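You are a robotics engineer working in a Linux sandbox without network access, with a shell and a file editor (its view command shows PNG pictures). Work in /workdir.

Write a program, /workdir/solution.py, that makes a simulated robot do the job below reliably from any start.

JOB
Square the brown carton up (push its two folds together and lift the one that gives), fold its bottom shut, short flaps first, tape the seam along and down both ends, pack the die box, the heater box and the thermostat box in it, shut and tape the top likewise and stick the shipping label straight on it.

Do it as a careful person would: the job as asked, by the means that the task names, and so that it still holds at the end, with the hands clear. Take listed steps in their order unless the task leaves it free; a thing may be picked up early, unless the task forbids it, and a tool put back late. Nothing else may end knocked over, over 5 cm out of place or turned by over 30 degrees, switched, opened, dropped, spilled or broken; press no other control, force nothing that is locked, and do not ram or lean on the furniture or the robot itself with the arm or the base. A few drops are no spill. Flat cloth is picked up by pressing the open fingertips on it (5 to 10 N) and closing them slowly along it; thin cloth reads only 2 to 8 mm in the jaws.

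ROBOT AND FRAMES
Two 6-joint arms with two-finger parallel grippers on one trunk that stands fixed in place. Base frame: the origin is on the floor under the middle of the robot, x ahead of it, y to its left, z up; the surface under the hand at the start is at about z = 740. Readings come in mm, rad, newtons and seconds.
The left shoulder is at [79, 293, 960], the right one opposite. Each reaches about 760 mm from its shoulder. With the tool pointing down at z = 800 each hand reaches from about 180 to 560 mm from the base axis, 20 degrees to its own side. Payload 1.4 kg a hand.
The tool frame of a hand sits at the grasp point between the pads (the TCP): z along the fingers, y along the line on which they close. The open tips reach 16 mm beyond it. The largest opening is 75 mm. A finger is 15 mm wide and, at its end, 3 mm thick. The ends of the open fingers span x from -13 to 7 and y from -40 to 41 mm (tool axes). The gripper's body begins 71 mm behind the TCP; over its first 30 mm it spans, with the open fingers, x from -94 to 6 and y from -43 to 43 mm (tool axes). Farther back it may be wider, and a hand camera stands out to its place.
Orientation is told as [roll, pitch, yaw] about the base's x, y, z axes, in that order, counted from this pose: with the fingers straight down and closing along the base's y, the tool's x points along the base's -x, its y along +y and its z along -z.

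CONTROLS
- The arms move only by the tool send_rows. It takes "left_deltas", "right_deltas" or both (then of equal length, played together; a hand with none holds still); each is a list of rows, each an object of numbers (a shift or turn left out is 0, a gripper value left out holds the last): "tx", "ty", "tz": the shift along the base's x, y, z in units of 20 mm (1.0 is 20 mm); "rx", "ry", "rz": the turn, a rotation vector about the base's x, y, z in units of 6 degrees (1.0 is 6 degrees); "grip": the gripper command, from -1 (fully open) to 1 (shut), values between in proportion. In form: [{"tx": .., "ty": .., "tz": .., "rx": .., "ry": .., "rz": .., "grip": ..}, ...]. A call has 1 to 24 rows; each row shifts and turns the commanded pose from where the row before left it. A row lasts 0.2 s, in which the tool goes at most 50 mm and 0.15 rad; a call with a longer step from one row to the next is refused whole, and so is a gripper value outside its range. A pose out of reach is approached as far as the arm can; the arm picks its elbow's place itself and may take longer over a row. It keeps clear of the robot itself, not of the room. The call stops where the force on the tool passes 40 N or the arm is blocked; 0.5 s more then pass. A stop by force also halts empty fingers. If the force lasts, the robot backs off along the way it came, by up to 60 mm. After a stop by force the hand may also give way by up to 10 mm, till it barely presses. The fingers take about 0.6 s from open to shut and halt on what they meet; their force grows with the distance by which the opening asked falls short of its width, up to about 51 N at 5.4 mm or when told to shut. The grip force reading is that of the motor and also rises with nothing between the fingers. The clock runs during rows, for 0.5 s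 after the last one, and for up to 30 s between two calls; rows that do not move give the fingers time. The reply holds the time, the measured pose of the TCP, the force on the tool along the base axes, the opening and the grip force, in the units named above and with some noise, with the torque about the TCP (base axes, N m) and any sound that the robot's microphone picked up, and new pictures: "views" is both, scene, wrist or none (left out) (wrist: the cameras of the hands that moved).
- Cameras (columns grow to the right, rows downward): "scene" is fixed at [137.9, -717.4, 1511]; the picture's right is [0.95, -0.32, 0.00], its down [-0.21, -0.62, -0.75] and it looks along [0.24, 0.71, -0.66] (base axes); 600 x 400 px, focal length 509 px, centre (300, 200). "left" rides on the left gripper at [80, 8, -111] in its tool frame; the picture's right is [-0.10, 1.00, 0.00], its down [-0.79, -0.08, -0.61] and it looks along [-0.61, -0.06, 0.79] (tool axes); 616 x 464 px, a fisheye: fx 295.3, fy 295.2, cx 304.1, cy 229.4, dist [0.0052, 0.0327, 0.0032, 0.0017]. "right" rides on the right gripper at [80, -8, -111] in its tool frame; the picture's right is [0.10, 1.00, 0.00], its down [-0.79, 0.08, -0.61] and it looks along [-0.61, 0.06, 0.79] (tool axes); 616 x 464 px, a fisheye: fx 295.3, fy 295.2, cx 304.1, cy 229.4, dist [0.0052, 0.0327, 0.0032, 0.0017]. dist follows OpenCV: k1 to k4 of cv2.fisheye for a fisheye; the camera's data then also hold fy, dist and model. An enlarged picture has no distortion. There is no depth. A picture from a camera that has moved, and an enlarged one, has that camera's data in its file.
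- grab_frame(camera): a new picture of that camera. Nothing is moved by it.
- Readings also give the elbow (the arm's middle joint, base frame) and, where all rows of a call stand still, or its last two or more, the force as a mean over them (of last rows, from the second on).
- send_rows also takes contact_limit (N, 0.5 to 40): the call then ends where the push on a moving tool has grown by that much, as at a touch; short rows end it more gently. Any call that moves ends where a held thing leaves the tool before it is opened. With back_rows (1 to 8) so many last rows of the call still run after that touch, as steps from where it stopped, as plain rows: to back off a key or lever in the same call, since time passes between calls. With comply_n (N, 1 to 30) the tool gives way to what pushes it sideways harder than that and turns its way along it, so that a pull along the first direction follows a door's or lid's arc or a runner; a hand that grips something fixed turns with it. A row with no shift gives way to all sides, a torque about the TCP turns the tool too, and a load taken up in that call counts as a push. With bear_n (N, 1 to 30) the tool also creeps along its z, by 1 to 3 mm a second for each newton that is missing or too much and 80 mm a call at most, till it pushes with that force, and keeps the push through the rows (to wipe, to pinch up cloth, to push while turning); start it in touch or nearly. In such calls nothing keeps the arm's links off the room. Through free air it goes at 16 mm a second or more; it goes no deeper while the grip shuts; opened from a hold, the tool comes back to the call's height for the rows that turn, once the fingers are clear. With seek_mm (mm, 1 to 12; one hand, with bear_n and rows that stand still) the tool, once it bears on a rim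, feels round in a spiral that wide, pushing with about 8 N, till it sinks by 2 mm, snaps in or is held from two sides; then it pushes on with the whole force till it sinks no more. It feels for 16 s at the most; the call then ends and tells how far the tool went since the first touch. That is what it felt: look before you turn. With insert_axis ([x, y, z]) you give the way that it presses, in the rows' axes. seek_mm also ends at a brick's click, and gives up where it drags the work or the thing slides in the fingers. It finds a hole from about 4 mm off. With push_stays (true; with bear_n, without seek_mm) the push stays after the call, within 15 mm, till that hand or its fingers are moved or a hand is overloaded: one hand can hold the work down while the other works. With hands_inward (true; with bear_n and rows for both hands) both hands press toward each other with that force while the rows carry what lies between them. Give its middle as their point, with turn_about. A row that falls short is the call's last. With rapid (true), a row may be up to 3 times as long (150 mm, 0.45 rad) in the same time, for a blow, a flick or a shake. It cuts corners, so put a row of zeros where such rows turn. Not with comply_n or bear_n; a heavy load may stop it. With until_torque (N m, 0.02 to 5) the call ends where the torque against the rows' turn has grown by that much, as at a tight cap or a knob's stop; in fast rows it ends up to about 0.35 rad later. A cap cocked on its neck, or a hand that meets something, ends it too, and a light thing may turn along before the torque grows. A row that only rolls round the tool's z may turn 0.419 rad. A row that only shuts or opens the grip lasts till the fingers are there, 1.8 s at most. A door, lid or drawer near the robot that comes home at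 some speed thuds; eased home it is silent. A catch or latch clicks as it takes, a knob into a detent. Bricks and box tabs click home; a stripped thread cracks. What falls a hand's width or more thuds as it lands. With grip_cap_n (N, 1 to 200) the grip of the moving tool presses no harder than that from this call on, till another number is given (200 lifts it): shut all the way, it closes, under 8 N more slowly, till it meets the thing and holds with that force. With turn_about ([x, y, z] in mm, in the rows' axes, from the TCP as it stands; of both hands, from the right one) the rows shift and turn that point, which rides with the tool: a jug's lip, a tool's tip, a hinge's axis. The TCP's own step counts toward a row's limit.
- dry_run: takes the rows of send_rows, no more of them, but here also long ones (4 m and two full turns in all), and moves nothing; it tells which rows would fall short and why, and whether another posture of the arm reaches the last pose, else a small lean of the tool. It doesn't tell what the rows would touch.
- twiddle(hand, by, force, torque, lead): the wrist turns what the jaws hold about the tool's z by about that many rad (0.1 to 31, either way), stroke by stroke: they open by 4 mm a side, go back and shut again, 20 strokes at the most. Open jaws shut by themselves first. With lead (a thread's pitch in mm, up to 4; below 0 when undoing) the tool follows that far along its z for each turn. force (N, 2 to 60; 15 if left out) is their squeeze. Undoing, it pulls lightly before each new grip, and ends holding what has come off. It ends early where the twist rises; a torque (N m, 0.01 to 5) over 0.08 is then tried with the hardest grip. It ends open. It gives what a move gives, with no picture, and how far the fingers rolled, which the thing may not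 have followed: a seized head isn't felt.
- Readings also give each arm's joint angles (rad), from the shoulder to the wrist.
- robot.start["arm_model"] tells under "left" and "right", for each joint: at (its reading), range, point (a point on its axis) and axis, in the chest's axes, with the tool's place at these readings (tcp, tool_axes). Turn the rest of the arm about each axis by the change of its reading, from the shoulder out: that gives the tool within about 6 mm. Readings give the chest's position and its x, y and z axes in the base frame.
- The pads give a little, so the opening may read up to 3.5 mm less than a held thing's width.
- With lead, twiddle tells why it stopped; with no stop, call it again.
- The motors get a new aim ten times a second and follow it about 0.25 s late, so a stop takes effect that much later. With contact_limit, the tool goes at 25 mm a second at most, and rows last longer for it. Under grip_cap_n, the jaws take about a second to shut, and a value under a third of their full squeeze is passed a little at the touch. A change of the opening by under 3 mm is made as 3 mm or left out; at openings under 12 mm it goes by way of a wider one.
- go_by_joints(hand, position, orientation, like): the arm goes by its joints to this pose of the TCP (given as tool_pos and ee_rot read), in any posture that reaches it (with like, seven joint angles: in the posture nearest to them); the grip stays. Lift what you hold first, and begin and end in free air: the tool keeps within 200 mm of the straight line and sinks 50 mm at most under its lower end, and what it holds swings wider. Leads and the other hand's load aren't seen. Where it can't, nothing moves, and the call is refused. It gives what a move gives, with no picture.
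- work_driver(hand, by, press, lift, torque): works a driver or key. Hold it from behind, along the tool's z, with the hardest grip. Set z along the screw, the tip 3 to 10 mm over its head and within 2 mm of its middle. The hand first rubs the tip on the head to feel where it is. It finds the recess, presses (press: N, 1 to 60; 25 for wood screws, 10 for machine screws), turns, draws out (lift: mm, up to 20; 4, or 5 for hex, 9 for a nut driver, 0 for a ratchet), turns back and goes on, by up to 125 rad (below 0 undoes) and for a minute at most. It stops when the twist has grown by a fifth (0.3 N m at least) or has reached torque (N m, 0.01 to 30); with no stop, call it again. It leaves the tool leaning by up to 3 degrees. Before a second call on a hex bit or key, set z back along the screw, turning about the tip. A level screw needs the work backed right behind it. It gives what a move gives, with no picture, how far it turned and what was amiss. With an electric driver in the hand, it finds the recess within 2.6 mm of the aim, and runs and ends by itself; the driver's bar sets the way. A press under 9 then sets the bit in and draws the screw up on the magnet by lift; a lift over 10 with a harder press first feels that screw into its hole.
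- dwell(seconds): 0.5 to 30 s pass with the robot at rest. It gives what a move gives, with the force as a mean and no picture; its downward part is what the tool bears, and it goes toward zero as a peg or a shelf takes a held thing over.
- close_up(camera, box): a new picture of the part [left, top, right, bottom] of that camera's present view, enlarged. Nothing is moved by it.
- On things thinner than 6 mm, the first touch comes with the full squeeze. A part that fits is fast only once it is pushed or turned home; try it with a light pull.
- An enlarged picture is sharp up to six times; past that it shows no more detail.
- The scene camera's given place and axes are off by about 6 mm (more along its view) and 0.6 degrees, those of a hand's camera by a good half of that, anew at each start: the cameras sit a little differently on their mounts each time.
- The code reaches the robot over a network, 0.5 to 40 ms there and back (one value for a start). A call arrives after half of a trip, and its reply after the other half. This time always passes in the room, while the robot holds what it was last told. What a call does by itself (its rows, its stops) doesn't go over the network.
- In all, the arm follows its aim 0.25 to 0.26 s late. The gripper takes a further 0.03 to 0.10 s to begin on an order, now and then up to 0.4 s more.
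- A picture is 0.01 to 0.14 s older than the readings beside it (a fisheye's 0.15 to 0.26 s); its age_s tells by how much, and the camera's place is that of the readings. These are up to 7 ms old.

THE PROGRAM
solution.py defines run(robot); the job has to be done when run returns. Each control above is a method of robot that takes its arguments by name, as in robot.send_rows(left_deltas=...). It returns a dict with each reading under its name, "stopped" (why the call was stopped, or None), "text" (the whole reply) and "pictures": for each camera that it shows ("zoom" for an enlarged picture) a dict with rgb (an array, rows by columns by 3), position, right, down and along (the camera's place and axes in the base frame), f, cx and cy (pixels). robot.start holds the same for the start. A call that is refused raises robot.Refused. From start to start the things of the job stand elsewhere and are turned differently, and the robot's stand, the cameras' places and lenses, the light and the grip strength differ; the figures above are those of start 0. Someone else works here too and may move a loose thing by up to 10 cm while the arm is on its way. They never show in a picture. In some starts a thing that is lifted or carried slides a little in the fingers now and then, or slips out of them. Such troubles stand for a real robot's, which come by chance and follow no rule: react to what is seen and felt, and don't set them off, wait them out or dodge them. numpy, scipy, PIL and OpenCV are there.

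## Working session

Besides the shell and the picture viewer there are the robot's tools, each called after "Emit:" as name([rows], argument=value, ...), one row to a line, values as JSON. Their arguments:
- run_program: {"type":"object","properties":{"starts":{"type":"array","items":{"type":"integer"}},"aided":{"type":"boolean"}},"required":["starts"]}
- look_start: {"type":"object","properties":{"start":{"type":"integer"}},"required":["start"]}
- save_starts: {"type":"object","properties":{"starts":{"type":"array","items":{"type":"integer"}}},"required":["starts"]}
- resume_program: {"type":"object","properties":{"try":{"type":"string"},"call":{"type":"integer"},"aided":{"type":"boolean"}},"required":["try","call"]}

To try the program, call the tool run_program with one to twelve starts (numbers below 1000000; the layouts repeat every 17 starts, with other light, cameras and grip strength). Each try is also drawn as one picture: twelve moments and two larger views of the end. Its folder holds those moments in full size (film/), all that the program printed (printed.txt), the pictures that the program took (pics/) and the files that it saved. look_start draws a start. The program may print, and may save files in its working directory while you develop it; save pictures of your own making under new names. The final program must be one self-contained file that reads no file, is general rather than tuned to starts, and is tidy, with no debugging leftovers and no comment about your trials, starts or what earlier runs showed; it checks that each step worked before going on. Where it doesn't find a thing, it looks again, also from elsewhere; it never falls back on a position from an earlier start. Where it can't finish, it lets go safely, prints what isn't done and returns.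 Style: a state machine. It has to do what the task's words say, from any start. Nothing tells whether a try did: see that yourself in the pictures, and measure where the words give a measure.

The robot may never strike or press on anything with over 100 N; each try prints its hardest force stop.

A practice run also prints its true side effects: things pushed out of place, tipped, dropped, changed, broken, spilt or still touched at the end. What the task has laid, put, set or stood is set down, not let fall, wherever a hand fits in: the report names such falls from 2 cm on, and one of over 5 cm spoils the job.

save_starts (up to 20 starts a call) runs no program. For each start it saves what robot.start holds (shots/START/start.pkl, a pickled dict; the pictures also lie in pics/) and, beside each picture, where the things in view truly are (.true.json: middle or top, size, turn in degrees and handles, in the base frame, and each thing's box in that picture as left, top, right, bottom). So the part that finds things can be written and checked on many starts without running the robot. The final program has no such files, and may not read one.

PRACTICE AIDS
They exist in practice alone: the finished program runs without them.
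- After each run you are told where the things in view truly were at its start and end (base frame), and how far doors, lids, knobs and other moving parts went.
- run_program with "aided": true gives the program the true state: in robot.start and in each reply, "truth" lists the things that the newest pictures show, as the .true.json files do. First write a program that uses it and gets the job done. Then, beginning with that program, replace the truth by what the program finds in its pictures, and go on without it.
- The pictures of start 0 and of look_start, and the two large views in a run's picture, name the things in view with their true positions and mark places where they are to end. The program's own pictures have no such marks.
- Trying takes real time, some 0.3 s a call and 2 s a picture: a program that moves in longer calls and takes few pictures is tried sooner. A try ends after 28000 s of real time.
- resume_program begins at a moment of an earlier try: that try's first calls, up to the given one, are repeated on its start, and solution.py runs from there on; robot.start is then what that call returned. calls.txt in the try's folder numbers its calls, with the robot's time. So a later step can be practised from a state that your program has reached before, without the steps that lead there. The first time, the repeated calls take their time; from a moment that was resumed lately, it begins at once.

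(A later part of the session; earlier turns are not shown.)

View /tmp/m.png

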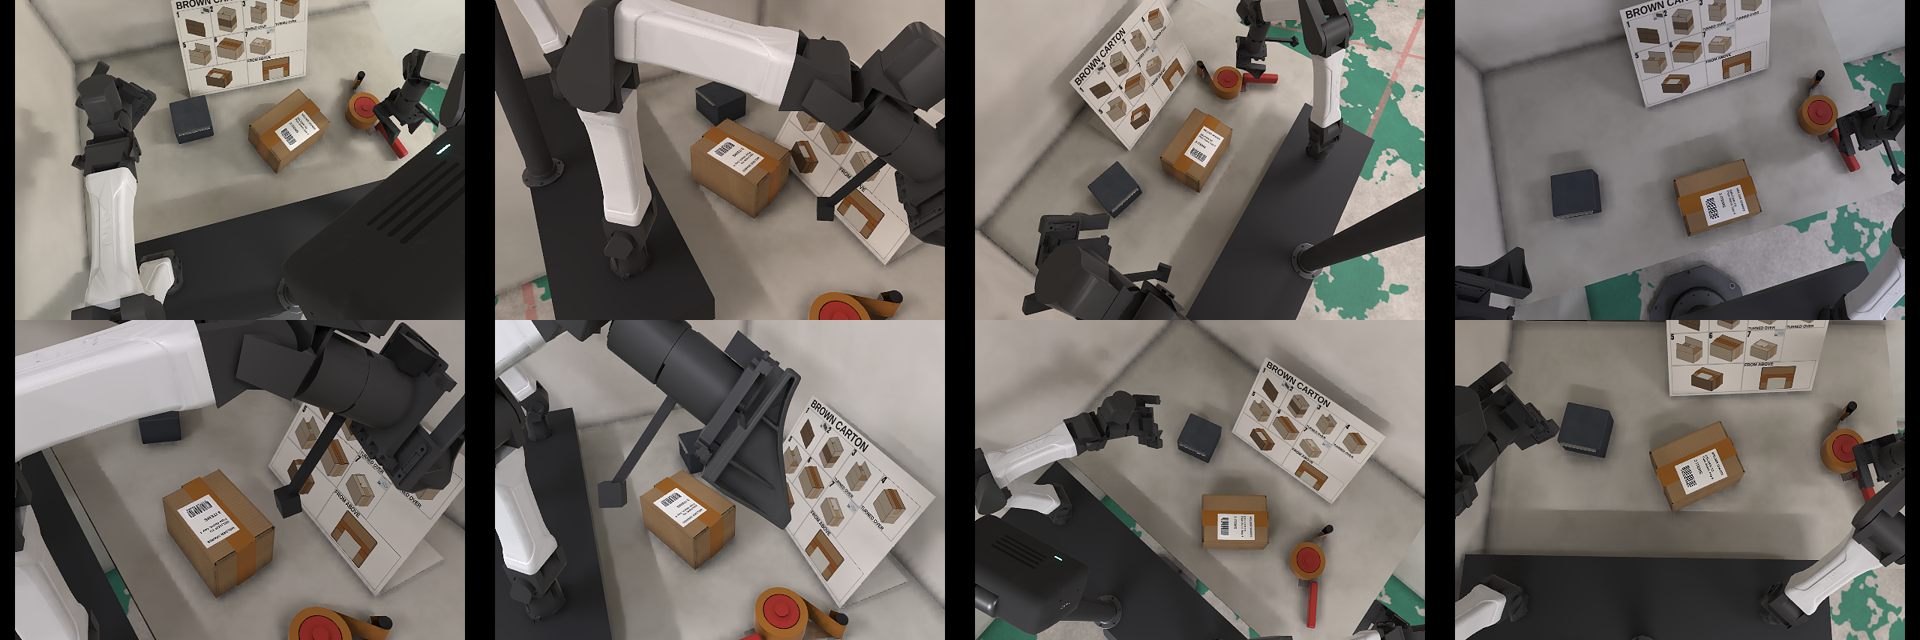

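Emit:
run_program(starts=[108,109,110,111,112,113,114,115])

```text
start 108: the program ran to its end; ended at 1282 s after 823 calls; force stops 0; side effects: none; picture: runs/125_start108/film.png
truly, at the start (base frame, mm): brown carton middle [443.0, -40.0, 742.0], turned -69.0 degrees; die box middle [438.0, 140.0, 760.0], turned -147.0 degrees; brown carton inside top [402.0, -56.0, 813.0], turned -69.0 degrees; heater box middle [418.0, 330.0, 758.0], turned -87.0 degrees; thermostat box middle [602.0, 91.0, 759.0], turned -126.0 degrees; shipping label middle [577.0, 272.0, 815.0], turned -53.0 degrees; brown carton left bottom flap middle [356.0, -41.0, 748.0], turned to 0.0 degrees (shut 90.0, open 0.0); brown carton front bottom flap middle [363.0, -70.0, 742.0], turned to 0.0 degrees (shut 90.0, open 0.0); brown carton back bottom flap middle [412.0, -201.0, 751.0], turned to 0.0 degrees (shut 90.0, open 0.0); brown carton left wall middle [433.0, -12.0, 748.0], turned to 2.0 degrees (shut 90.0, open 0.0); brown carton back wall middle [493.0, -171.0, 751.0], turned to 178.0 degrees (shut 90.0, open 0.0); brown carton left top flap middle [510.0, 17.0, 748.0], turned to 0.0 degrees (shut 90.0, open 0.0); label feeder middle [598.0, 287.0, 777.0], turned -53.0 degrees; brown carton front top flap middle [524.0, -9.0, 742.0], turned to 0.0 degrees (shut 90.0, open 0.0); brown carton back top flap middle [573.0, -140.0, 751.0], turned to 0.0 degrees (shut 90.0, open 0.0); red tape gun middle [523.0, -363.0, 769.0], turned 23.0 degrees
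truly, at the end (base frame, mm): brown carton middle [480.0, -88.0, 792.0], turned -66.0 degrees; shipping label middle [393.0, -136.0, 845.0], turned -156.0 degrees; label feeder middle [598.0, 287.0, 777.0], turned -53.0 degrees; red tape gun middle [530.0, -365.0, 769.0], turned 23.0 degrees
truly, parts that move: brown carton left bottom flap turns from 90 (shut) to 0 (open) degrees: 0 at the start, 0 to 141.3 on the way, 89.7 at the end; brown carton front bottom flap turns from 90 (shut) to 0 (open) degrees: 0 at the start, 0 to 90.4 on the way, 90 at the end; brown carton back bottom flap turns from 90 (shut) to 0 (open) degrees: 0 at the start, -0.1 to 90.3 on the way, 90 at the end; brown carton left wall turns from 90 (shut) to 0 (open) degrees: 2 at the start, 2 to 135 on the way, 89 at the end; brown carton back wall turns from 90 (shut) to 0 (open) degrees: 178 at the start, 45 to 178 on the way, 91 at the end; brown carton left top flap turns from 90 (shut) to 0 (open) degrees: 0 at the start, 0 to 138.5 on the way, 89.9 at the end; brown carton front top flap turns from 90 (shut) to 0 (open) degrees: 0 at the start, -2 to 90.4 on the way, 90.2 at the end; brown carton back top flap turns from 90 (shut) to 0 (open) degrees: 0 at the start, -0.1 to 90.4 on the way, 90 at the end
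The job is done.

start 109: the program ran to its end; ended at 1354 s after 896 calls; force stops 0; side effects: none; picture: runs/125_start109/film.png
truly, at the start (base frame, mm): brown carton middle [395.0, -84.0, 742.0], turned -103.0 degrees; die box middle [309.0, 111.0, 760.0], turned -2.0 degrees; brown carton inside top [351.0, -74.0, 813.0], turned -103.0 degrees; heater box middle [246.0, 216.0, 758.0], turned -96.0 degrees; thermostat box middle [367.0, 236.0, 759.0], turned -125.0 degrees; shipping label middle [493.0, 194.0, 815.0], turned -114.0 degrees; brown carton left bottom flap middle [321.0, -36.0, 748.0], turned to 0.0 degrees (shut 90.0, open 0.0); brown carton front bottom flap middle [310.0, -65.0, 742.0], turned to 0.0 degrees (shut 90.0, open 0.0); brown carton left wall middle [401.0, -55.0, 748.0], turned to 2.0 degrees (shut 90.0, open 0.0); brown carton back bottom flap middle [280.0, -201.0, 751.0], turned to 0.0 degrees (shut 90.0, open 0.0); brown carton back wall middle [364.0, -220.0, 751.0], turned to 178.0 degrees (shut 90.0, open 0.0); brown carton right bottom flap middle [277.0, -232.0, 744.0], turned to -0.0 degrees (shut 90.0, open 0.0); brown carton left top flap middle [482.0, -73.0, 748.0], turned to 0.0 degrees (shut 90.0, open 0.0); brown carton front top flap middle [479.0, -103.0, 742.0], turned to 0.0 degrees (shut 90.0, open 0.0); brown carton right wall middle [357.0, -250.0, 744.0], turned to 2.0 degrees (shut 90.0, open 0.0); brown carton back top flap middle [448.0, -239.0, 751.0], turned to 0.0 degrees (shut 90.0, open 0.0)
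truly, at the end (base frame, mm): brown carton middle [463.0, -122.0, 792.0], turned -90.0 degrees; shipping label middle [364.0, -133.0, 845.0], turned 179.0 degrees; red tape gun middle [394.0, -501.0, 769.0], turned 12.0 degrees; brown carton right wall middle [392.0, -226.0, 792.0], turned to 88.9 degrees (shut 90.0, open 0.0)
truly, parts that move: brown carton left bottom flap turns from 90 (shut) to 0 (open) degrees: 0 at the start, 0 to 140.7 on the way, 89.7 at the end; brown carton front bottom flap turns from 90 (shut) to 0 (open) degrees: 0 at the start, 0 to 90.4 on the way, 90 at the end; brown carton left wall turns from 90 (shut) to 0 (open) degrees: 2 at the start, 2 to 135 on the way, 88.9 at the end; brown carton back bottom flap turns from 90 (shut) to 0 (open) degrees: 0 at the start, 0 to 90.4 on the way, 90 at the end; brown carton back wall turns from 90 (shut) to 0 (open) degrees: 178 at the start, 45 to 178 on the way, 91.1 at the end; brown carton right bottom flap turns from 90 (shut) to 0 (open) degrees: -0 at the start, -0 to 140.1 on the way, 89.7 at the end; brown carton left top flap turns from 90 (shut) to 0 (open) degrees: 0 at the start, 0 to 138.5 on the way, 90 at the end; brown carton front top flap turns from 90 (shut) to 0 (open) degrees: 0 at the start, -1.3 to 90.4 on the way, 90.2 at the end
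pack: the left hand was stopped: stopped in row 3 (left hand): the held thing left the tool; the commanded pose is now the measured one
The job is done.

start 110: the program ran to its end; ended at 1398 s after 919 calls; force stops 0; side effects: none; picture: runs/125_start110/film.png
truly, at the start (base frame, mm): brown carton middle [412.0, -149.0, 742.0], turned -93.0 degrees; die box middle [450.0, 51.0, 760.0], turned 145.0 degrees; brown carton inside top [367.0, -146.0, 813.0], turned -93.0 degrees; heater box middle [411.0, 180.0, 758.0], turned 82.0 degrees; thermostat box middle [645.0, 18.0, 759.0], turned 116.0 degrees; shipping label middle [587.0, 185.0, 815.0], turned -90.0 degrees; brown carton left bottom flap middle [331.0, -114.0, 748.0], turned to 0.0 degrees (shut 90.0, open 0.0); brown carton front bottom flap middle [326.0, -144.0, 742.0], turned to 0.0 degrees (shut 90.0, open 0.0); brown carton left wall middle [413.0, -119.0, 748.0], turned to 2.0 degrees (shut 90.0, open 0.0); brown carton back bottom flap middle [317.0, -284.0, 751.0], turned to 0.0 degrees (shut 90.0, open 0.0); brown carton left top flap middle [496.0, -124.0, 748.0], turned to 0.0 degrees (shut 90.0, open 0.0); brown carton back wall middle [404.0, -289.0, 751.0], turned to 178.0 degrees (shut 90.0, open 0.0); brown carton front top flap middle [498.0, -154.0, 742.0], turned to 0.0 degrees (shut 90.0, open 0.0); brown carton right bottom flap middle [320.0, -314.0, 744.0], turned to -0.0 degrees (shut 90.0, open 0.0); brown carton right wall middle [402.0, -319.0, 744.0], turned to 2.0 degrees (shut 90.0, open 0.0); brown carton back top flap middle [490.0, -294.0, 751.0], turned to 0.0 degrees (shut 90.0, open 0.0)
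truly, at the end (base frame, mm): brown carton middle [497.0, -120.0, 792.0], turned -88.0 degrees; shipping label middle [395.0, -127.0, 845.0], turned -179.0 degrees; red tape gun middle [530.0, -566.0, 769.0], turned 27.0 degrees; brown carton right top flap middle [426.0, -190.0, 839.0], turned to 89.9 degrees (shut 90.0, open 0.0); brown carton right wall middle [428.0, -225.0, 792.0], turned to 89.1 degrees (shut 90.0, open 0.0)
truly, parts that move: brown carton left bottom flap turns from 90 (shut) to 0 (open) degrees: 0 at the start, 0 to 140.1 on the way, 89.7 at the end; brown carton front bottom flap turns from 90 (shut) to 0 (open) degrees: 0 at the start, 0 to 90.4 on the way, 90 at the end; brown carton left wall turns from 90 (shut) to 0 (open) degrees: 2 at the start, 2 to 135 on the way, 89.1 at the end; brown carton back bottom flap turns from 90 (shut) to 0 (open) degrees: 0 at the start, 0 to 90.3 on the way, 90 at the end; brown carton left top flap turns from 90 (shut) to 0 (open) degrees: 0 at the start, 0 to 138.4 on the way, 89.9 at the end; brown carton back wall turns from 90 (shut) to 0 (open) degrees: 178 at the start, 45 to 178 on the way, 90.9 at the end; brown carton front top flap turns from 90 (shut) to 0 (open) degrees: 0 at the start, -1 to 90.3 on the way, 90.2 at the end; brown carton right bottom flap turns from 90 (shut) to 0 (open) degrees: -0 at the start, -0 to 139.8 on the way, 89.7 at the end
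tape end: the left and right hand was stopped: stopped in row 8 (left hand): the arm was blocked (hand on something outside); the commanded pose is now the measured one
check tape: the tape isn't on the seam
The job is done.

start 111: the program ran to its end; ended at 1236 s after 810 calls; force stops 0; side effects: none; picture: runs/125_start111/film.png
truly, at the start (base frame, mm): brown carton middle [420.0, -150.0, 742.0], turned -98.0 degrees; die box middle [254.0, 74.0, 760.0], turned -20.0 degrees; brown carton inside top [376.0, -144.0, 813.0], turned -98.0 degrees; heater box middle [304.0, 228.0, 758.0], turned -44.0 degrees; thermostat box middle [379.0, 88.0, 759.0], turned 90.0 degrees; shipping label middle [468.0, 97.0, 815.0], turned -101.0 degrees; brown carton left bottom flap middle [343.0, -109.0, 748.0], turned to 0.0 degrees (shut 90.0, open 0.0); brown carton front bottom flap middle [335.0, -138.0, 742.0], turned to 0.0 degrees (shut 90.0, open 0.0); brown carton left wall middle [424.0, -120.0, 748.0], turned to 2.0 degrees (shut 90.0, open 0.0); brown carton back bottom flap middle [315.0, -277.0, 751.0], turned to 0.0 degrees (shut 90.0, open 0.0); label feeder middle [494.0, 92.0, 777.0], turned -101.0 degrees; brown carton back wall middle [400.0, -289.0, 751.0], turned to 178.0 degrees (shut 90.0, open 0.0); brown carton left top flap middle [506.0, -132.0, 748.0], turned to 0.0 degrees (shut 90.0, open 0.0); brown carton front top flap middle [506.0, -162.0, 742.0], turned to 0.0 degrees (shut 90.0, open 0.0); brown carton back top flap middle [486.0, -301.0, 751.0], turned to 0.0 degrees (shut 90.0, open 0.0); leaflet middle [692.0, -260.0, 873.0], turned -84.0 degrees
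truly, at the end (base frame, mm): brown carton middle [451.0, -89.0, 792.0], turned -65.0 degrees; shipping label middle [362.0, -134.0, 846.0], turned -156.0 degrees; red tape gun middle [398.0, -539.0, 769.0], turned 30.0 degrees; label feeder middle [494.0, 92.0, 777.0], turned -102.0 degrees; brown carton left top flap middle [359.0, -60.0, 839.0], turned to 89.8 degrees (shut 90.0, open 0.0); brown carton left wall middle [343.0, -28.0, 792.0], turned to 88.9 degrees (shut 90.0, open 0.0); brown carton front top flap middle [418.0, -104.0, 843.0], turned to 90.1 degrees (shut 90.0, open 0.0); brown carton right wall middle [429.0, -213.0, 792.0], turned to 88.9 degrees (shut 90.0, open 0.0); brown carton back top flap middle [354.0, -137.0, 843.0], turned to 89.6 degrees (shut 90.0, open 0.0); brown carton right top flap middle [414.0, -181.0, 839.0], turned to 89.8 degrees (shut 90.0, open 0.0); brown carton back wall middle [322.0, -152.0, 792.0], turned to 91.1 degrees (shut 90.0, open 0.0)
truly, parts that move: brown carton left bottom flap turns from 90 (shut) to 0 (open) degrees: 0 at the start, 0 to 141.5 on the way, 89.7 at the end; brown carton front bottom flap turns from 90 (shut) to 0 (open) degrees: 0 at the start, 0 to 90.4 on the way, 90 at the end; brown carton left wall turns from 90 (shut) to 0 (open) degrees: 2 at the start, 2 to 135 on the way, 88.9 at the end; brown carton back bottom flap turns from 90 (shut) to 0 (open) degrees: 0 at the start, 0 to 90.3 on the way, 90 at the end; brown carton back wall turns from 90 (shut) to 0 (open) degrees: 178 at the start, 45 to 178 on the way, 91.1 at the end; brown carton left top flap turns from 90 (shut) to 0 (open) degrees: 0 at the start, 0 to 138.3 on the way, 89.8 at the end; brown carton front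 top flap turns from 90 (shut) to 0 (open) degrees: 0 at the start, -1.3 to 90.4 on the way, 90.1 at the end; brown carton back top flap turns from 90 (shut) to 0 (open) degrees: 0 at the start, -2.2 to 90.4 on the way, 89.6 at the end
ready box: the die box is no longer where it was
tape end: the left and right hand was stopped: stopped in row 8 (left hand): the arm was blocked (hand on something outside); the commanded pose is now the measured one
check tape: the tape isn't on the seam
The job is done.

start 112: the program ran to its end; ended at 1444 s after 902 calls; force stops 0; side effects: none; picture: runs/125_start112/film.png
truly, at the start (base frame, mm): brown carton middle [368.0, -74.0, 742.0], turned -63.0 degrees; die box middle [282.0, 146.0, 760.0], turned -143.0 degrees; brown carton inside top [328.0, -94.0, 813.0], turned -63.0 degrees; heater box middle [409.0, 325.0, 758.0], turned 6.0 degrees; thermostat box middle [402.0, 158.0, 759.0], turned -73.0 degrees; shipping label middle [513.0, 164.0, 815.0], turned -62.0 degrees; brown carton left bottom flap middle [281.0, -85.0, 748.0], turned to 0.0 degrees (shut 90.0, open 0.0); brown carton front bottom flap middle [291.0, -114.0, 742.0], turned to 0.0 degrees (shut 90.0, open 0.0); brown carton left wall middle [354.0, -47.0, 748.0], turned to 2.0 degrees (shut 90.0, open 0.0); brown carton back bottom flap middle [356.0, -238.0, 751.0], turned to 0.0 degrees (shut 90.0, open 0.0); brown carton back wall middle [432.0, -198.0, 751.0], turned to 178.0 degrees (shut 90.0, open 0.0); label feeder middle [536.0, 176.0, 777.0], turned -62.0 degrees; brown carton left top flap middle [427.0, -9.0, 748.0], turned to 0.0 degrees (shut 90.0, open 0.0); brown carton front top flap middle [444.0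, -34.0, 742.0], turned to 0.0 degrees (shut 90.0, open 0.0); brown carton back top flap middle [509.0, -158.0, 751.0], turned to 0.0 degrees (shut 90.0, open 0.0); red tape gun middle [476.0, -448.0, 769.0], turned 2.0 degrees
truly, at the end (base frame, mm): brown carton middle [453.0, -87.0, 792.0], turned -65.0 degrees; shipping label middle [365.0, -132.0, 845.0], turned -155.0 degrees; red tape gun middle [485.0, -449.0, 769.0], turned 2.0 degrees; label feeder middle [536.0, 176.0, 777.0], turned -62.0 degrees; brown carton left top flap middle [361.0, -58.0, 839.0], turned to 89.9 degrees (shut 90.0, open 0.0); brown carton left wall middle [345.0, -26.0, 792.0], turned to 89.1 degrees (shut 90.0, open 0.0); brown carton right wall middle [431.0, -211.0, 792.0], turned to 89.1 degrees (shut 90.0, open 0.0); brown carton right top flap middle [415.0, -179.0, 839.0], turned to 89.9 degrees (shut 90.0, open 0.0); brown carton front top flap middle [420.0, -102.0, 843.0], turned to 90.2 degrees (shut 90.0, open 0.0)
truly, parts that move: brown carton left bottom flap turns from 90 (shut) to 0 (open) degrees: 0 at the start, 0 to 141.8 on the way, 89.7 at the end; brown carton front bottom flap turns from 90 (shut) to 0 (open) degrees: 0 at the start, -0.3 to 90.4 on the way, 90 at the end; brown carton left wall turns from 90 (shut) to 0 (open) degrees: 2 at the start, 2 to 135 on the way, 89.1 at the end; brown carton back bottom flap turns from 90 (shut) to 0 (open) degrees: 0 at the start, -0.8 to 90.4 on the way, 90 at the end; brown carton back wall turns from 90 (shut) to 0 (open) degrees: 178 at the start, 45 to 178 on the way, 90.9 at the end; brown carton left top flap turns from 90 (shut) to 0 (open) degrees: 0 at the start, 0 to 138.5 on the way, 89.9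 at the end; brown carton front top flap turns from 90 (shut) to 0 (open) degrees: 0 at the start, -2.7 to 90.4 on the way, 90.2 at the end; brown carton back top flap turns from 90 (shut) to 0 (open) degrees: 0 at the start, -0.9 to 90.4 on the way, 90.1 at the end
tape end: the right hand was stopped: stopped in row 6 (right hand): the held thing left the tool; the commanded pose is now the measured one
check tape: the tape isn't on the seam
tape end: the right hand was stopped: stopped in row 10 (right hand): the held thing left the tool; the commanded pose is now the measured one
check tape: the tape isn't on the seam
The job is done.

start 113: the program ran to its end; ended at 1425 s after 937 calls; force stops 0; side effects: none; picture: runs/125_start113/film.png
truly, at the start (base frame, mm): die box middle [212.0, 156.0, 760.0], turned -121.0 degrees; brown carton inside top [430.0, -81.0, 813.0], turned 179.0 degrees; heater box middle [341.0, 222.0, 758.0], turned -165.0 degrees; thermostat box middle [443.0, 64.0, 759.0], turned -47.0 degrees; shipping label middle [460.0, 195.0, 815.0], turned -90.0 degrees; brown carton back wall middle [289.0, -122.0, 751.0], turned to 178.0 degrees (shut 90.0, open 0.0); brown carton back bottom flap middle [291.0, -36.0, 751.0], turned to 0.0 degrees (shut 90.0, open 0.0); brown carton back top flap middle [287.0, -208.0, 751.0], turned to 0.0 degrees (shut 90.0, open 0.0); brown carton right top flap middle [257.0, -204.0, 744.0], turned to -0.0 degrees (shut 90.0, open 0.0); brown carton left wall middle [459.0, -126.0, 748.0], turned to 2.0 degrees (shut 90.0, open 0.0); brown carton front bottom flap middle [431.0, -39.0, 742.0], turned to 0.0 degrees (shut 90.0, open 0.0); brown carton front top flap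 middle [427.0, -212.0, 742.0], turned to 0.0 degrees (shut 90.0, open 0.0); brown carton left bottom flap middle [461.0, -44.0, 748.0], turned to 0.0 degrees (shut 90.0, open 0.0); brown carton left top flap middle [457.0, -209.0, 748.0], turned to 0.0 degrees (shut 90.0, open 0.0); label feeder middle [486.0, 195.0, 777.0], turned -90.0 degrees; red tape gun middle [364.0, -466.0, 769.0], turned 10.0 degrees
truly, at the end (base frame, mm): brown carton middle [446.0, -89.0, 792.0], turned -64.0 degrees; shipping label middle [361.0, -127.0, 845.0], turned -155.0 degrees; label feeder middle [486.0, 196.0, 777.0], turned -90.0 degrees; red tape gun middle [363.0, -474.0, 769.0], turned 10.0 degrees; brown carton left top flap middle [354.0, -61.0, 839.0], turned to 90.0 degrees (shut 90.0, open 0.0); brown carton left wall middle [338.0, -29.0, 792.0], turned to 89.0 degrees (shut 90.0, open 0.0); brown carton front top flap middle [414.0, -104.0, 843.0], turned to 90.2 degrees (shut 90.0, open 0.0); brown carton back top flap middle [350.0, -138.0, 843.0], turned to 90.3 degrees (shut 90.0, open 0.0); brown carton right top flap middle [410.0, -181.0, 839.0], turned to 90.0 degrees (shut 90.0, open 0.0)
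truly, parts that move: brown carton back wall turns from 90 (shut) to 0 (open) degrees: 178 at the start, 45 to 178 on the way, 91 at the end; brown carton back bottom flap turns from 90 (shut) to 0 (open) degrees: 0 at the start, 0 to 90.4 on the way, 90 at the end; brown carton back top flap turns from 90 (shut) to 0 (open) degrees: 0 at the start, -1.8 to 90.3 on the way, 90.3 at the end; brown carton right top flap turns from 90 (shut) to 0 (open) degrees: -0 at the start, -0.1 to 136 on the way, 90 at the end; brown carton left wall turns from 90 (shut) to 0 (open) degrees: 2 at the start, 2 to 135 on the way, 89 at the end; brown carton front bottom flap turns from 90 (shut) to 0 (open) degrees: 0 at the start, 0 to 90.4 on the way, 90 at the end; brown carton front top flap turns from 90 (shut) to 0 (open) degrees: 0 at the start, -1.5 to 90.4 on the way, 90.2 at the end; brown carton left bottom flap turns from 90 (shut) to 0 (open) degrees: 0 at the start, -0.5 to 141.9 on the way, 89.7 at the end
The job is done.

start 114: the program ran to its end; ended at 1430 s after 898 calls; force stops 0; side effects: none; picture: runs/125_start114/film.png
truly, at the start (base frame, mm): brown carton middle [390.0, -30.0, 742.0], turned -90.0 degrees; die box middle [497.0, 123.0, 760.0], turned -1.0 degrees; brown carton inside top [345.0, -30.0, 813.0], turned -90.0 degrees; heater box middle [336.0, 335.0, 758.0], turned 151.0 degrees; thermostat box middle [305.0, 233.0, 759.0], turned 179.0 degrees; shipping label middle [510.0, 245.0, 815.0], turned -90.0 degrees; brown carton left bottom flap middle [308.0, 0.0, 748.0], turned to 0.0 degrees (shut 90.0, open 0.0); brown carton front bottom flap middle [304.0, -30.0, 742.0], turned to 0.0 degrees (shut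 90.0, open 0.0); brown carton back bottom flap middle [304.0, -170.0, 751.0], turned to 0.0 degrees (shut 90.0, open 0.0); brown carton left wall middle [390.0, 0.0, 748.0], turned to 2.0 degrees (shut 90.0, open 0.0); brown carton back wall middle [390.0, -170.0, 751.0], turned to 178.0 degrees (shut 90.0, open 0.0); brown carton left top flap middle [472.0, 0.0, 748.0], turned to 0.0 degrees (shut 90.0, open 0.0); brown carton front top flap middle [476.0, -30.0, 742.0], turned to 0.0 degrees (shut 90.0, open 0.0); brown carton back top flap middle [476.0, -170.0, 751.0], turned to 0.0 degrees (shut 90.0, open 0.0); label feeder middle [536.0, 245.0, 777.0], turned -90.0 degrees; red tape gun middle [414.0, -416.0, 769.0], turned 10.0 degrees
truly, at the end (base frame, mm): brown carton middle [467.0, -87.0, 792.0], turned -68.0 degrees; shipping label middle [375.0, -125.0, 845.0], turned -158.0 degrees; red tape gun middle [422.0, -417.0, 769.0], turned 10.0 degrees; brown carton right wall middle [440.0, -209.0, 792.0], turned to 89.0 degrees (shut 90.0, open 0.0); brown carton right top flap middle [426.0, -176.0, 839.0], turned to 89.9 degrees (shut 90.0, open 0.0); brown carton back wall middle [335.0, -143.0, 792.0], turned to 91.0 degrees (shut 90.0, open 0.0); brown carton back top flap middle [368.0, -130.0, 843.0], turned to 90.2 degrees (shut 90.0, open 0.0); brown carton back bottom flap middle [368.0, -130.0, 742.0], turned to 90.0 degrees (shut 90.0, open 0.0); brown carton front top flap middle [434.0, -100.0, 843.0], turned to 90.2 degrees (shut 90.0, open 0.0); brown carton left top flap middle [376.0, -54.0, 839.0], turned to 89.9 degrees (shut 90.0, open 0.0); label feeder middle [536.0, 245.0, 777.0], turned -90.0 degrees; brown carton left wall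 middle [362.0, -21.0, 792.0], turned to 89.0 degrees (shut 90.0, open 0.0)
truly, parts that move: brown carton left bottom flap turns from 90 (shut) to 0 (open) degrees: 0 at the start, 0 to 141.2 on the way, 89.7 at the end; brown carton front bottom flap turns from 90 (shut) to 0 (open) degrees: 0 at the start, -0.1 to 90.4 on the way, 90 at the end; brown carton back bottom flap turns from 90 (shut) to 0 (open) degrees: 0 at the start, -0.8 to 90.3 on the way, 90 at the end; brown carton left wall turns from 90 (shut) to 0 (open) degrees: 2 at the start, 2 to 135 on the way, 89 at the end; brown carton back wall turns from 90 (shut) to 0 (open) degrees: 178 at the start, 45 to 178 on the way, 91 at the end; brown carton left top flap turns from 90 (shut) to 0 (open) degrees: 0 at the start, 0 to 138.3 on the way, 89.9 at the end; brown carton front top flap turns from 90 (shut) to 0 (open) degrees: 0 at the start, -1.8 to 90.4 on the way, 90.2 at the end; brown carton back top flap turns from 90 (shut) to 0 (open) degrees: 0 at the start, -1.4 to 90.4 on the way, 90.2 at the end
tape end: the right hand was stopped: stopped in row 21 (right hand): the held thing left the tool; the commanded pose is now the measured one
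ready gun: the tape gun's handle is still between the fingers
check tape: the tape isn't on the seam
The job is done.

start 115: the program ran to its end; ended at 1252 s after 813 calls; force stops 0; side effects: none; picture: runs/125_start115/film.png
truly, at the start (base frame, mm): brown carton middle [409.0, -108.0, 742.0], turned -75.0 degrees; die box middle [382.0, 92.0, 760.0], turned -169.0 degrees; brown carton inside top [366.0, -120.0, 813.0], turned -75.0 degrees; heater box middle [477.0, 218.0, 758.0], turned 117.0 degrees; thermostat box middle [521.0, 88.0, 759.0], turned -83.0 degrees; shipping label middle [693.0, 125.0, 815.0], turned -100.0 degrees; brown carton front bottom flap middle [326.0, -130.0, 742.0], turned to 0.0 degrees (shut 90.0, open 0.0); brown carton left bottom flap middle [322.0, -100.0, 748.0], turned to 0.0 degrees (shut 90.0, open 0.0); brown carton back bottom flap middle [362.0, -265.0, 751.0], turned to 0.0 degrees (shut 90.0, open 0.0); brown carton left wall middle [402.0, -79.0, 748.0], turned to 2.0 degrees (shut 90.0, open 0.0); brown carton back wall middle [445.0, -243.0, 751.0], turned to 178.0 degrees (shut 90.0, open 0.0); brown carton front top flap middle [493.0, -86.0, 742.0], turned to 0.0 degrees (shut 90.0, open 0.0); brown carton left top flap middle [481.0, -58.0, 748.0], turned to 0.0 degrees (shut 90.0, open 0.0); brown carton back top flap middle [529.0, -221.0, 751.0], turned to 0.0 degrees (shut 90.0, open 0.0); red tape gun middle [535.0, -479.0, 769.0], turned 17.0 degrees; label feeder middle [719.0, 121.0, 777.0], turned -100.0 degrees
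truly, at the end (base frame, mm): brown carton middle [492.0, -121.0, 792.0], turned -90.0 degrees; shipping label middle [393.0, -129.0, 845.0], turned 178.0 degrees; red tape gun middle [545.0, -481.0, 769.0], turned 18.0 degrees; brown carton right wall middle [420.0, -223.0, 792.0], turned to 88.9 degrees (shut 90.0, open 0.0); brown carton right top flap middle [420.0, -188.0, 839.0], turned to 89.8 degrees (shut 90.0, open 0.0); brown carton front top flap middle [457.0, -120.0, 843.0], turned to 90.2 degrees (shut 90.0, open 0.0); brown carton back top flap middle [384.0, -122.0, 843.0], turned to 89.8 degrees (shut 90.0, open 0.0); brown carton back bottom flap middle [384.0, -122.0, 742.0], turned to 90.0 degrees (shut 90.0, open 0.0); brown carton back wall middle [349.0, -122.0, 792.0], turned to 91.1 degrees (shut 90.0, open 0.0)
truly, parts that move: brown carton front bottom flap turns from 90 (shut) to 0 (open) degrees: 0 at the start, -0.2 to 90.4 on the way, 90 at the end; brown carton left bottom flap turns from 90 (shut) to 0 (open) degrees: 0 at the start, 0 to 141.5 on the way, 89.7 at the end; brown carton back bottom flap turns from 90 (shut) to 0 (open) degrees: 0 at the start, -0.2 to 90.3 on the way, 90 at the end; brown carton left wall turns from 90 (shut) to 0 (open) degrees: 2 at the start, 2 to 135 on the way, 88.9 at the end; brown carton back wall turns from 90 (shut) to 0 (open) degrees: 178 at the start, 45 to 178 on the way, 91.1 at the end; brown carton front top flap turns from 90 (shut) to 0 (open) degrees: 0 at the start, -1 to 90.4 on the way, 90.2 at the end; brown carton left top flap turns from 90 (shut) to 0 (open) degrees: 0 at the start, 0 to 138.5 on the way, 89.8 at the end; brown carton back top flap turns from 90 (shut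) to 0 (open) degrees: 0 at the start, 0 to 90.3 on the way, 89.8 at the end
The job is done.
```

```bash
cd /workdir && python3 - <<'E'
from PIL import Image
import numpy as np, glob
ims=[]
for s in range(108,116):
    f=sorted(glob.glob(f'runs/125_start{s}/film/*.png'))[-1]
    ims.append(np.array(Image.open(f).convert('RGB').resize((480,320))))
Image.fromarray(np.vstack([np.hstack(ims[i:i+4]) for i in (0,4)])).save('/tmp/m.png')
E
head -3 runs/125_start110/calls.txt | cut -c1-300; for s in 110 111; do grep -n -i -B3 -A2 "blocked" runs/125_start$s/calls.txt | cut -c1-260; done; ls runs/125_start110/pics | head -8
```

```text
1 3.9 s send_rows
2 3.9 s grab_frame
3 10.0 s send_rows
000_left.json
000_left.png
000_right.json
000_right.png
000_scene.json
000_scene.png
002_scene.json
002_scene.png
```

View /tmp/m.png

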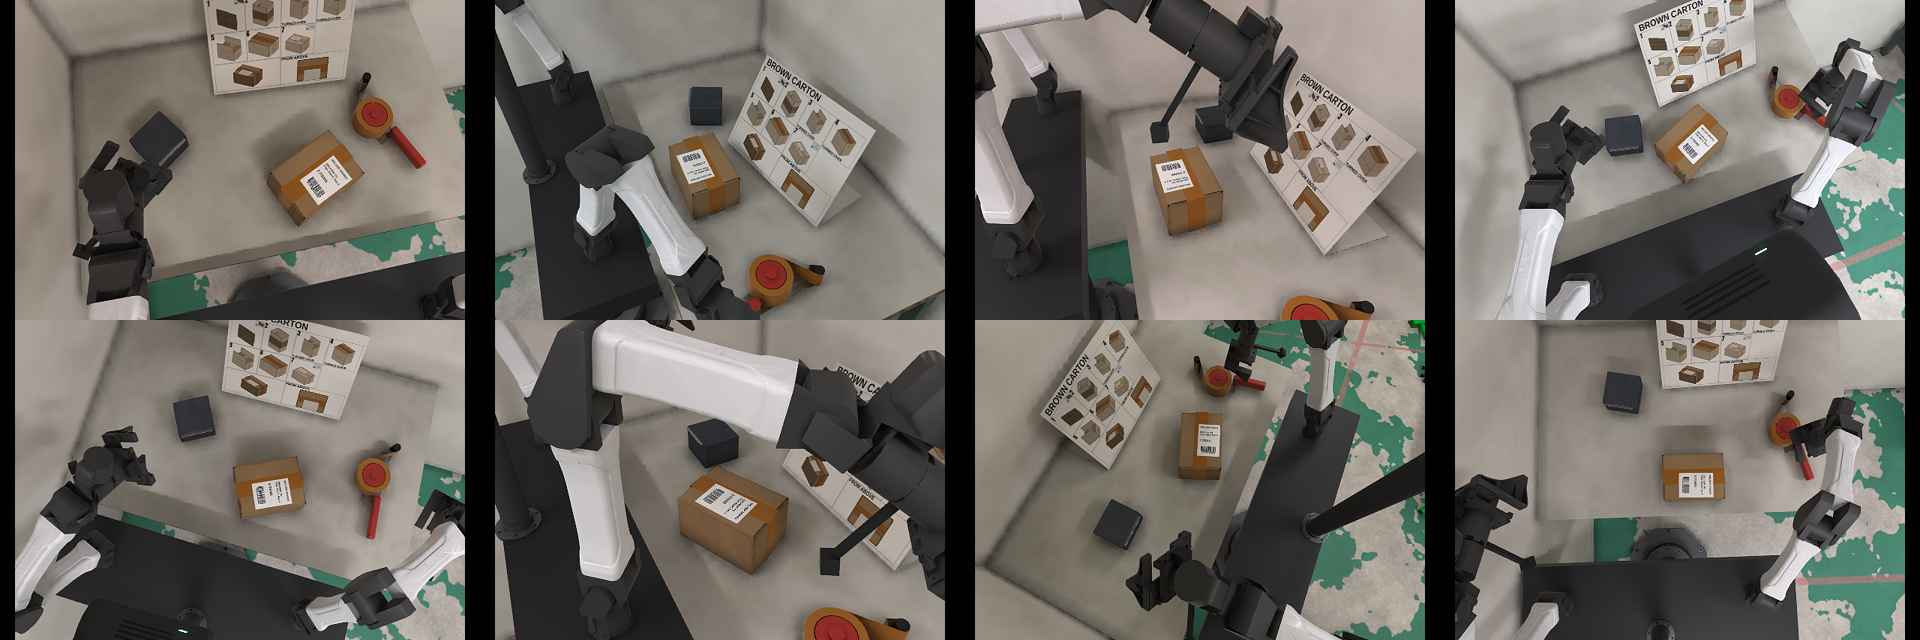

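```bash
cd /workdir && python3 - <<'E'
from PIL import Image
import numpy as np, glob, os, cv2
ims=[]
for d in sorted(glob.glob('runs/12[45]_start*')):
    F=sorted(glob.glob(d+'/pics/*.png'),key=lambda f:int(os.path.basename(f).split('_')[0]))
    kinds=[os.path.basename(f).split('_')[1][:-4] for f in F]
    def green(f):
        a=np.array(Image.open(f).convert('RGB')).astype(float)
        return ((a[...,1]>1.7*a[...,0])&(a[...,1]>1.45*a[...,2])&(a[...,1]>22))
    pairs=[k for k in range(len(F)-1) if kinds[k]=='left' and kinds[k+1]=='right' and k>len(F)*0.45]
    hit=[k for k in pairs if green(F[k]).sum()+green(F[k+1]).sum()>300]
    k=hit[-4] if len(hit)>=4 else hit[0]
    best=[]
    for k in hit[-6:]:
        for f in F[k:k+2]:
            a=np.array(Image.open(f).convert('RGB')).astype(float); g=green(f)
            if g.sum()<100: continue
            y,x=np.median(np.argwhere(g),0).astype(int)
            o=((a[...,0]>2.1*a[...,1])&(a[...,1]>1.6*a[...,2])&(a[...,0]>50))[max(0,y-90):y+90,max(0,x-90):x+90]
            best.append((min(o.sum(),g.sum())*(1+0.0*k),k,f,x,y))
    ks=sorted({b[1] for b in best})[-4:]
    _,k,f,x,y=max(b for b in best if b[1] in ks)
    a=np.array(Image.open(f).convert('RGB')); x=np.clip(x,150,466); y=np.clip(y,112,352)
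    c=(255*(a[y-112:y+112,x-150:x+150]/255)**0.6).astype(np.uint8); c=cv2.resize(c,(400,300))
    cv2.putText(c,d[-3:]+' '+os.path.basename(f)[:-4],(5,20),0,0.6,(255,255,0),2); ims.append(c)
Image.fromarray(np.vstack([np.hstack(ims[i:i+4]) for i in range(0,16,4)])).save('/tmp/m.png')
E
```

```text
(no output)
```

View /tmp/m.png

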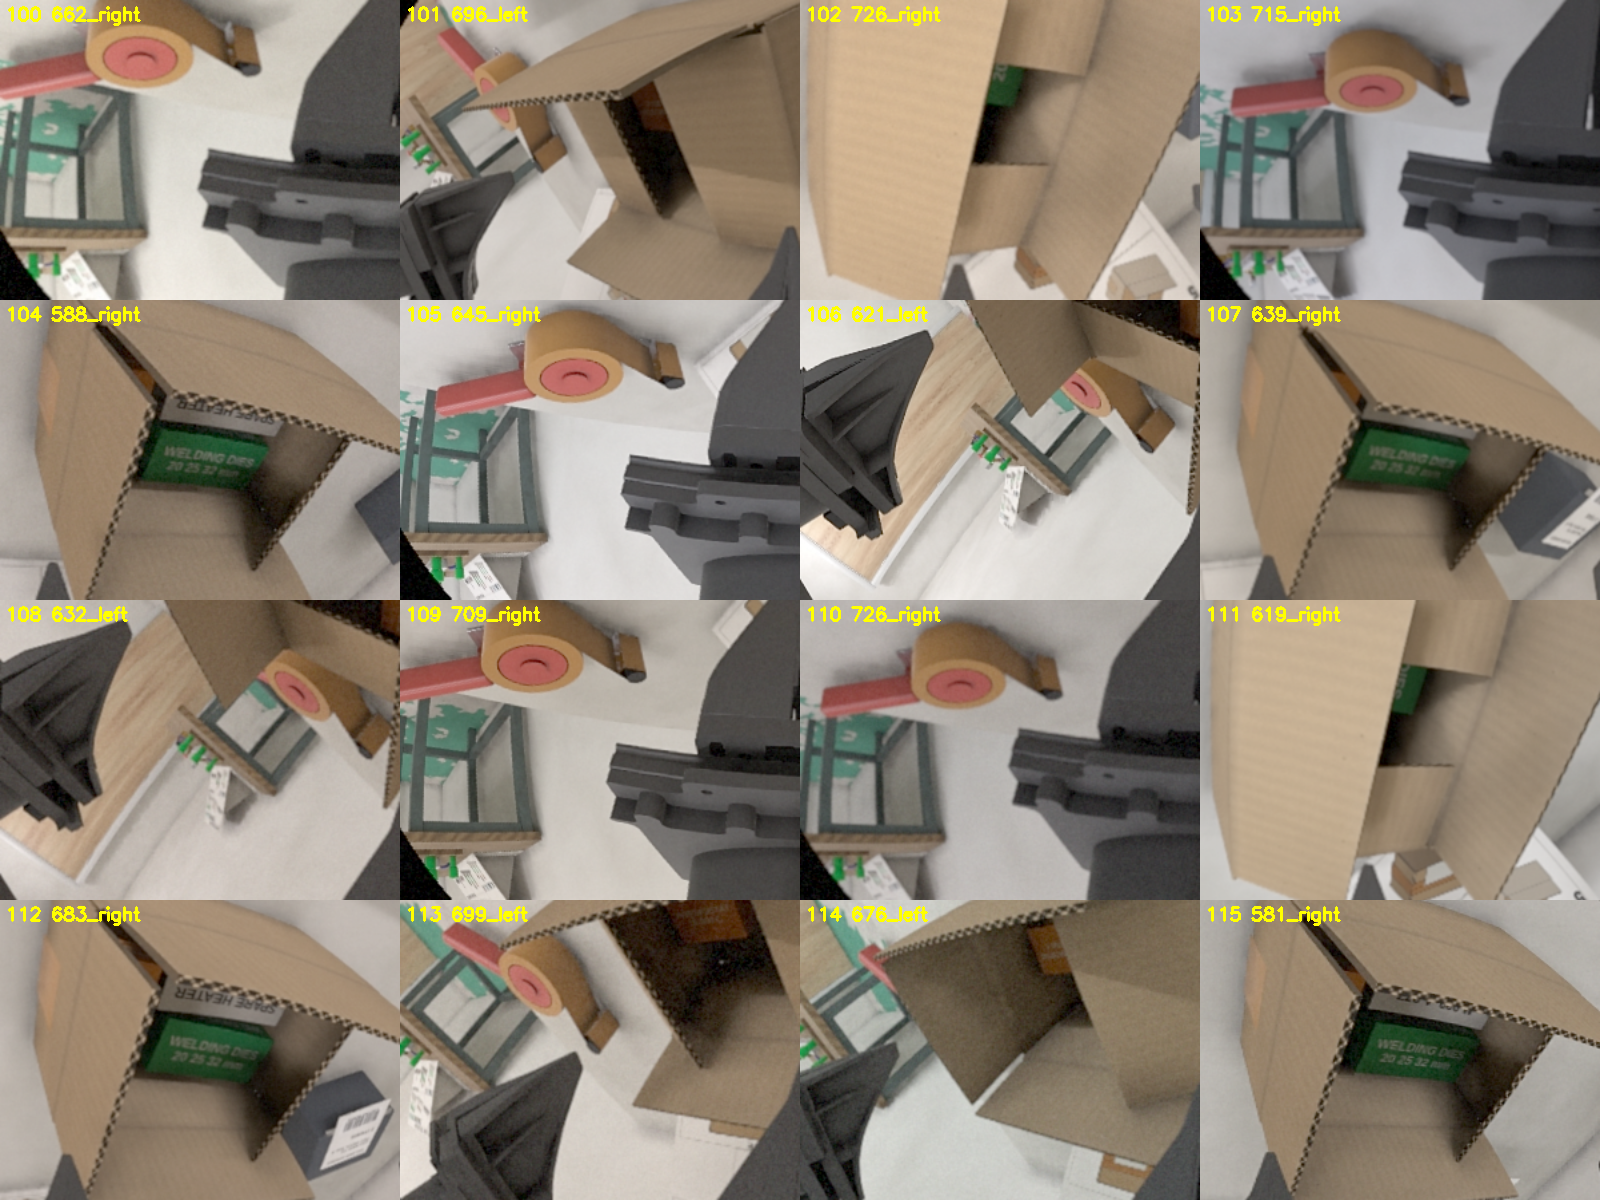

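```bash
cd /workdir && python3 - <<'E'
from PIL import Image
import numpy as np, glob, os, cv2
ims=[]
for d in sorted(glob.glob('runs/12[45]_start*')):
    F=sorted(glob.glob(d+'/pics/*.png'),key=lambda f:int(os.path.basename(f).split('_')[0]))
    kinds=[os.path.basename(f).split('_')[1][:-4] for f in F]
    def green(f):
        a=np.array(Image.open(f).convert('RGB')).astype(float)[:330,170:450]
        return ((a[...,1]>1.7*a[...,0])&(a[...,1]>1.3*a[...,2])&(a[...,1]>15)).sum()
    pairs=[k for k in range(len(F)-1) if kinds[k]=='left' and kinds[k+1]=='right' and k>len(F)*0.45]
    k=max(pairs,key=lambda k:green(F[k+1]))
    cs=[]
    for f in F[k:k+2]:
        a=np.array(Image.open(f).convert('RGB'))[0:300,170:450]
        cs.append(cv2.resize((255*(a/255)**0.55).astype(np.uint8),(230,246)))
    c=np.hstack(cs); cv2.putText(c,d[-3:]+' '+os.path.basename(F[k])[:3],(5,20),0,0.6,(255,255,0),2); ims.append(c)
Image.fromarray(np.vstack([np.hstack(ims[i:i+4]) for i in range(0,16,4)])).save('/tmp/m.png')
E
```

```text
(no output)
```

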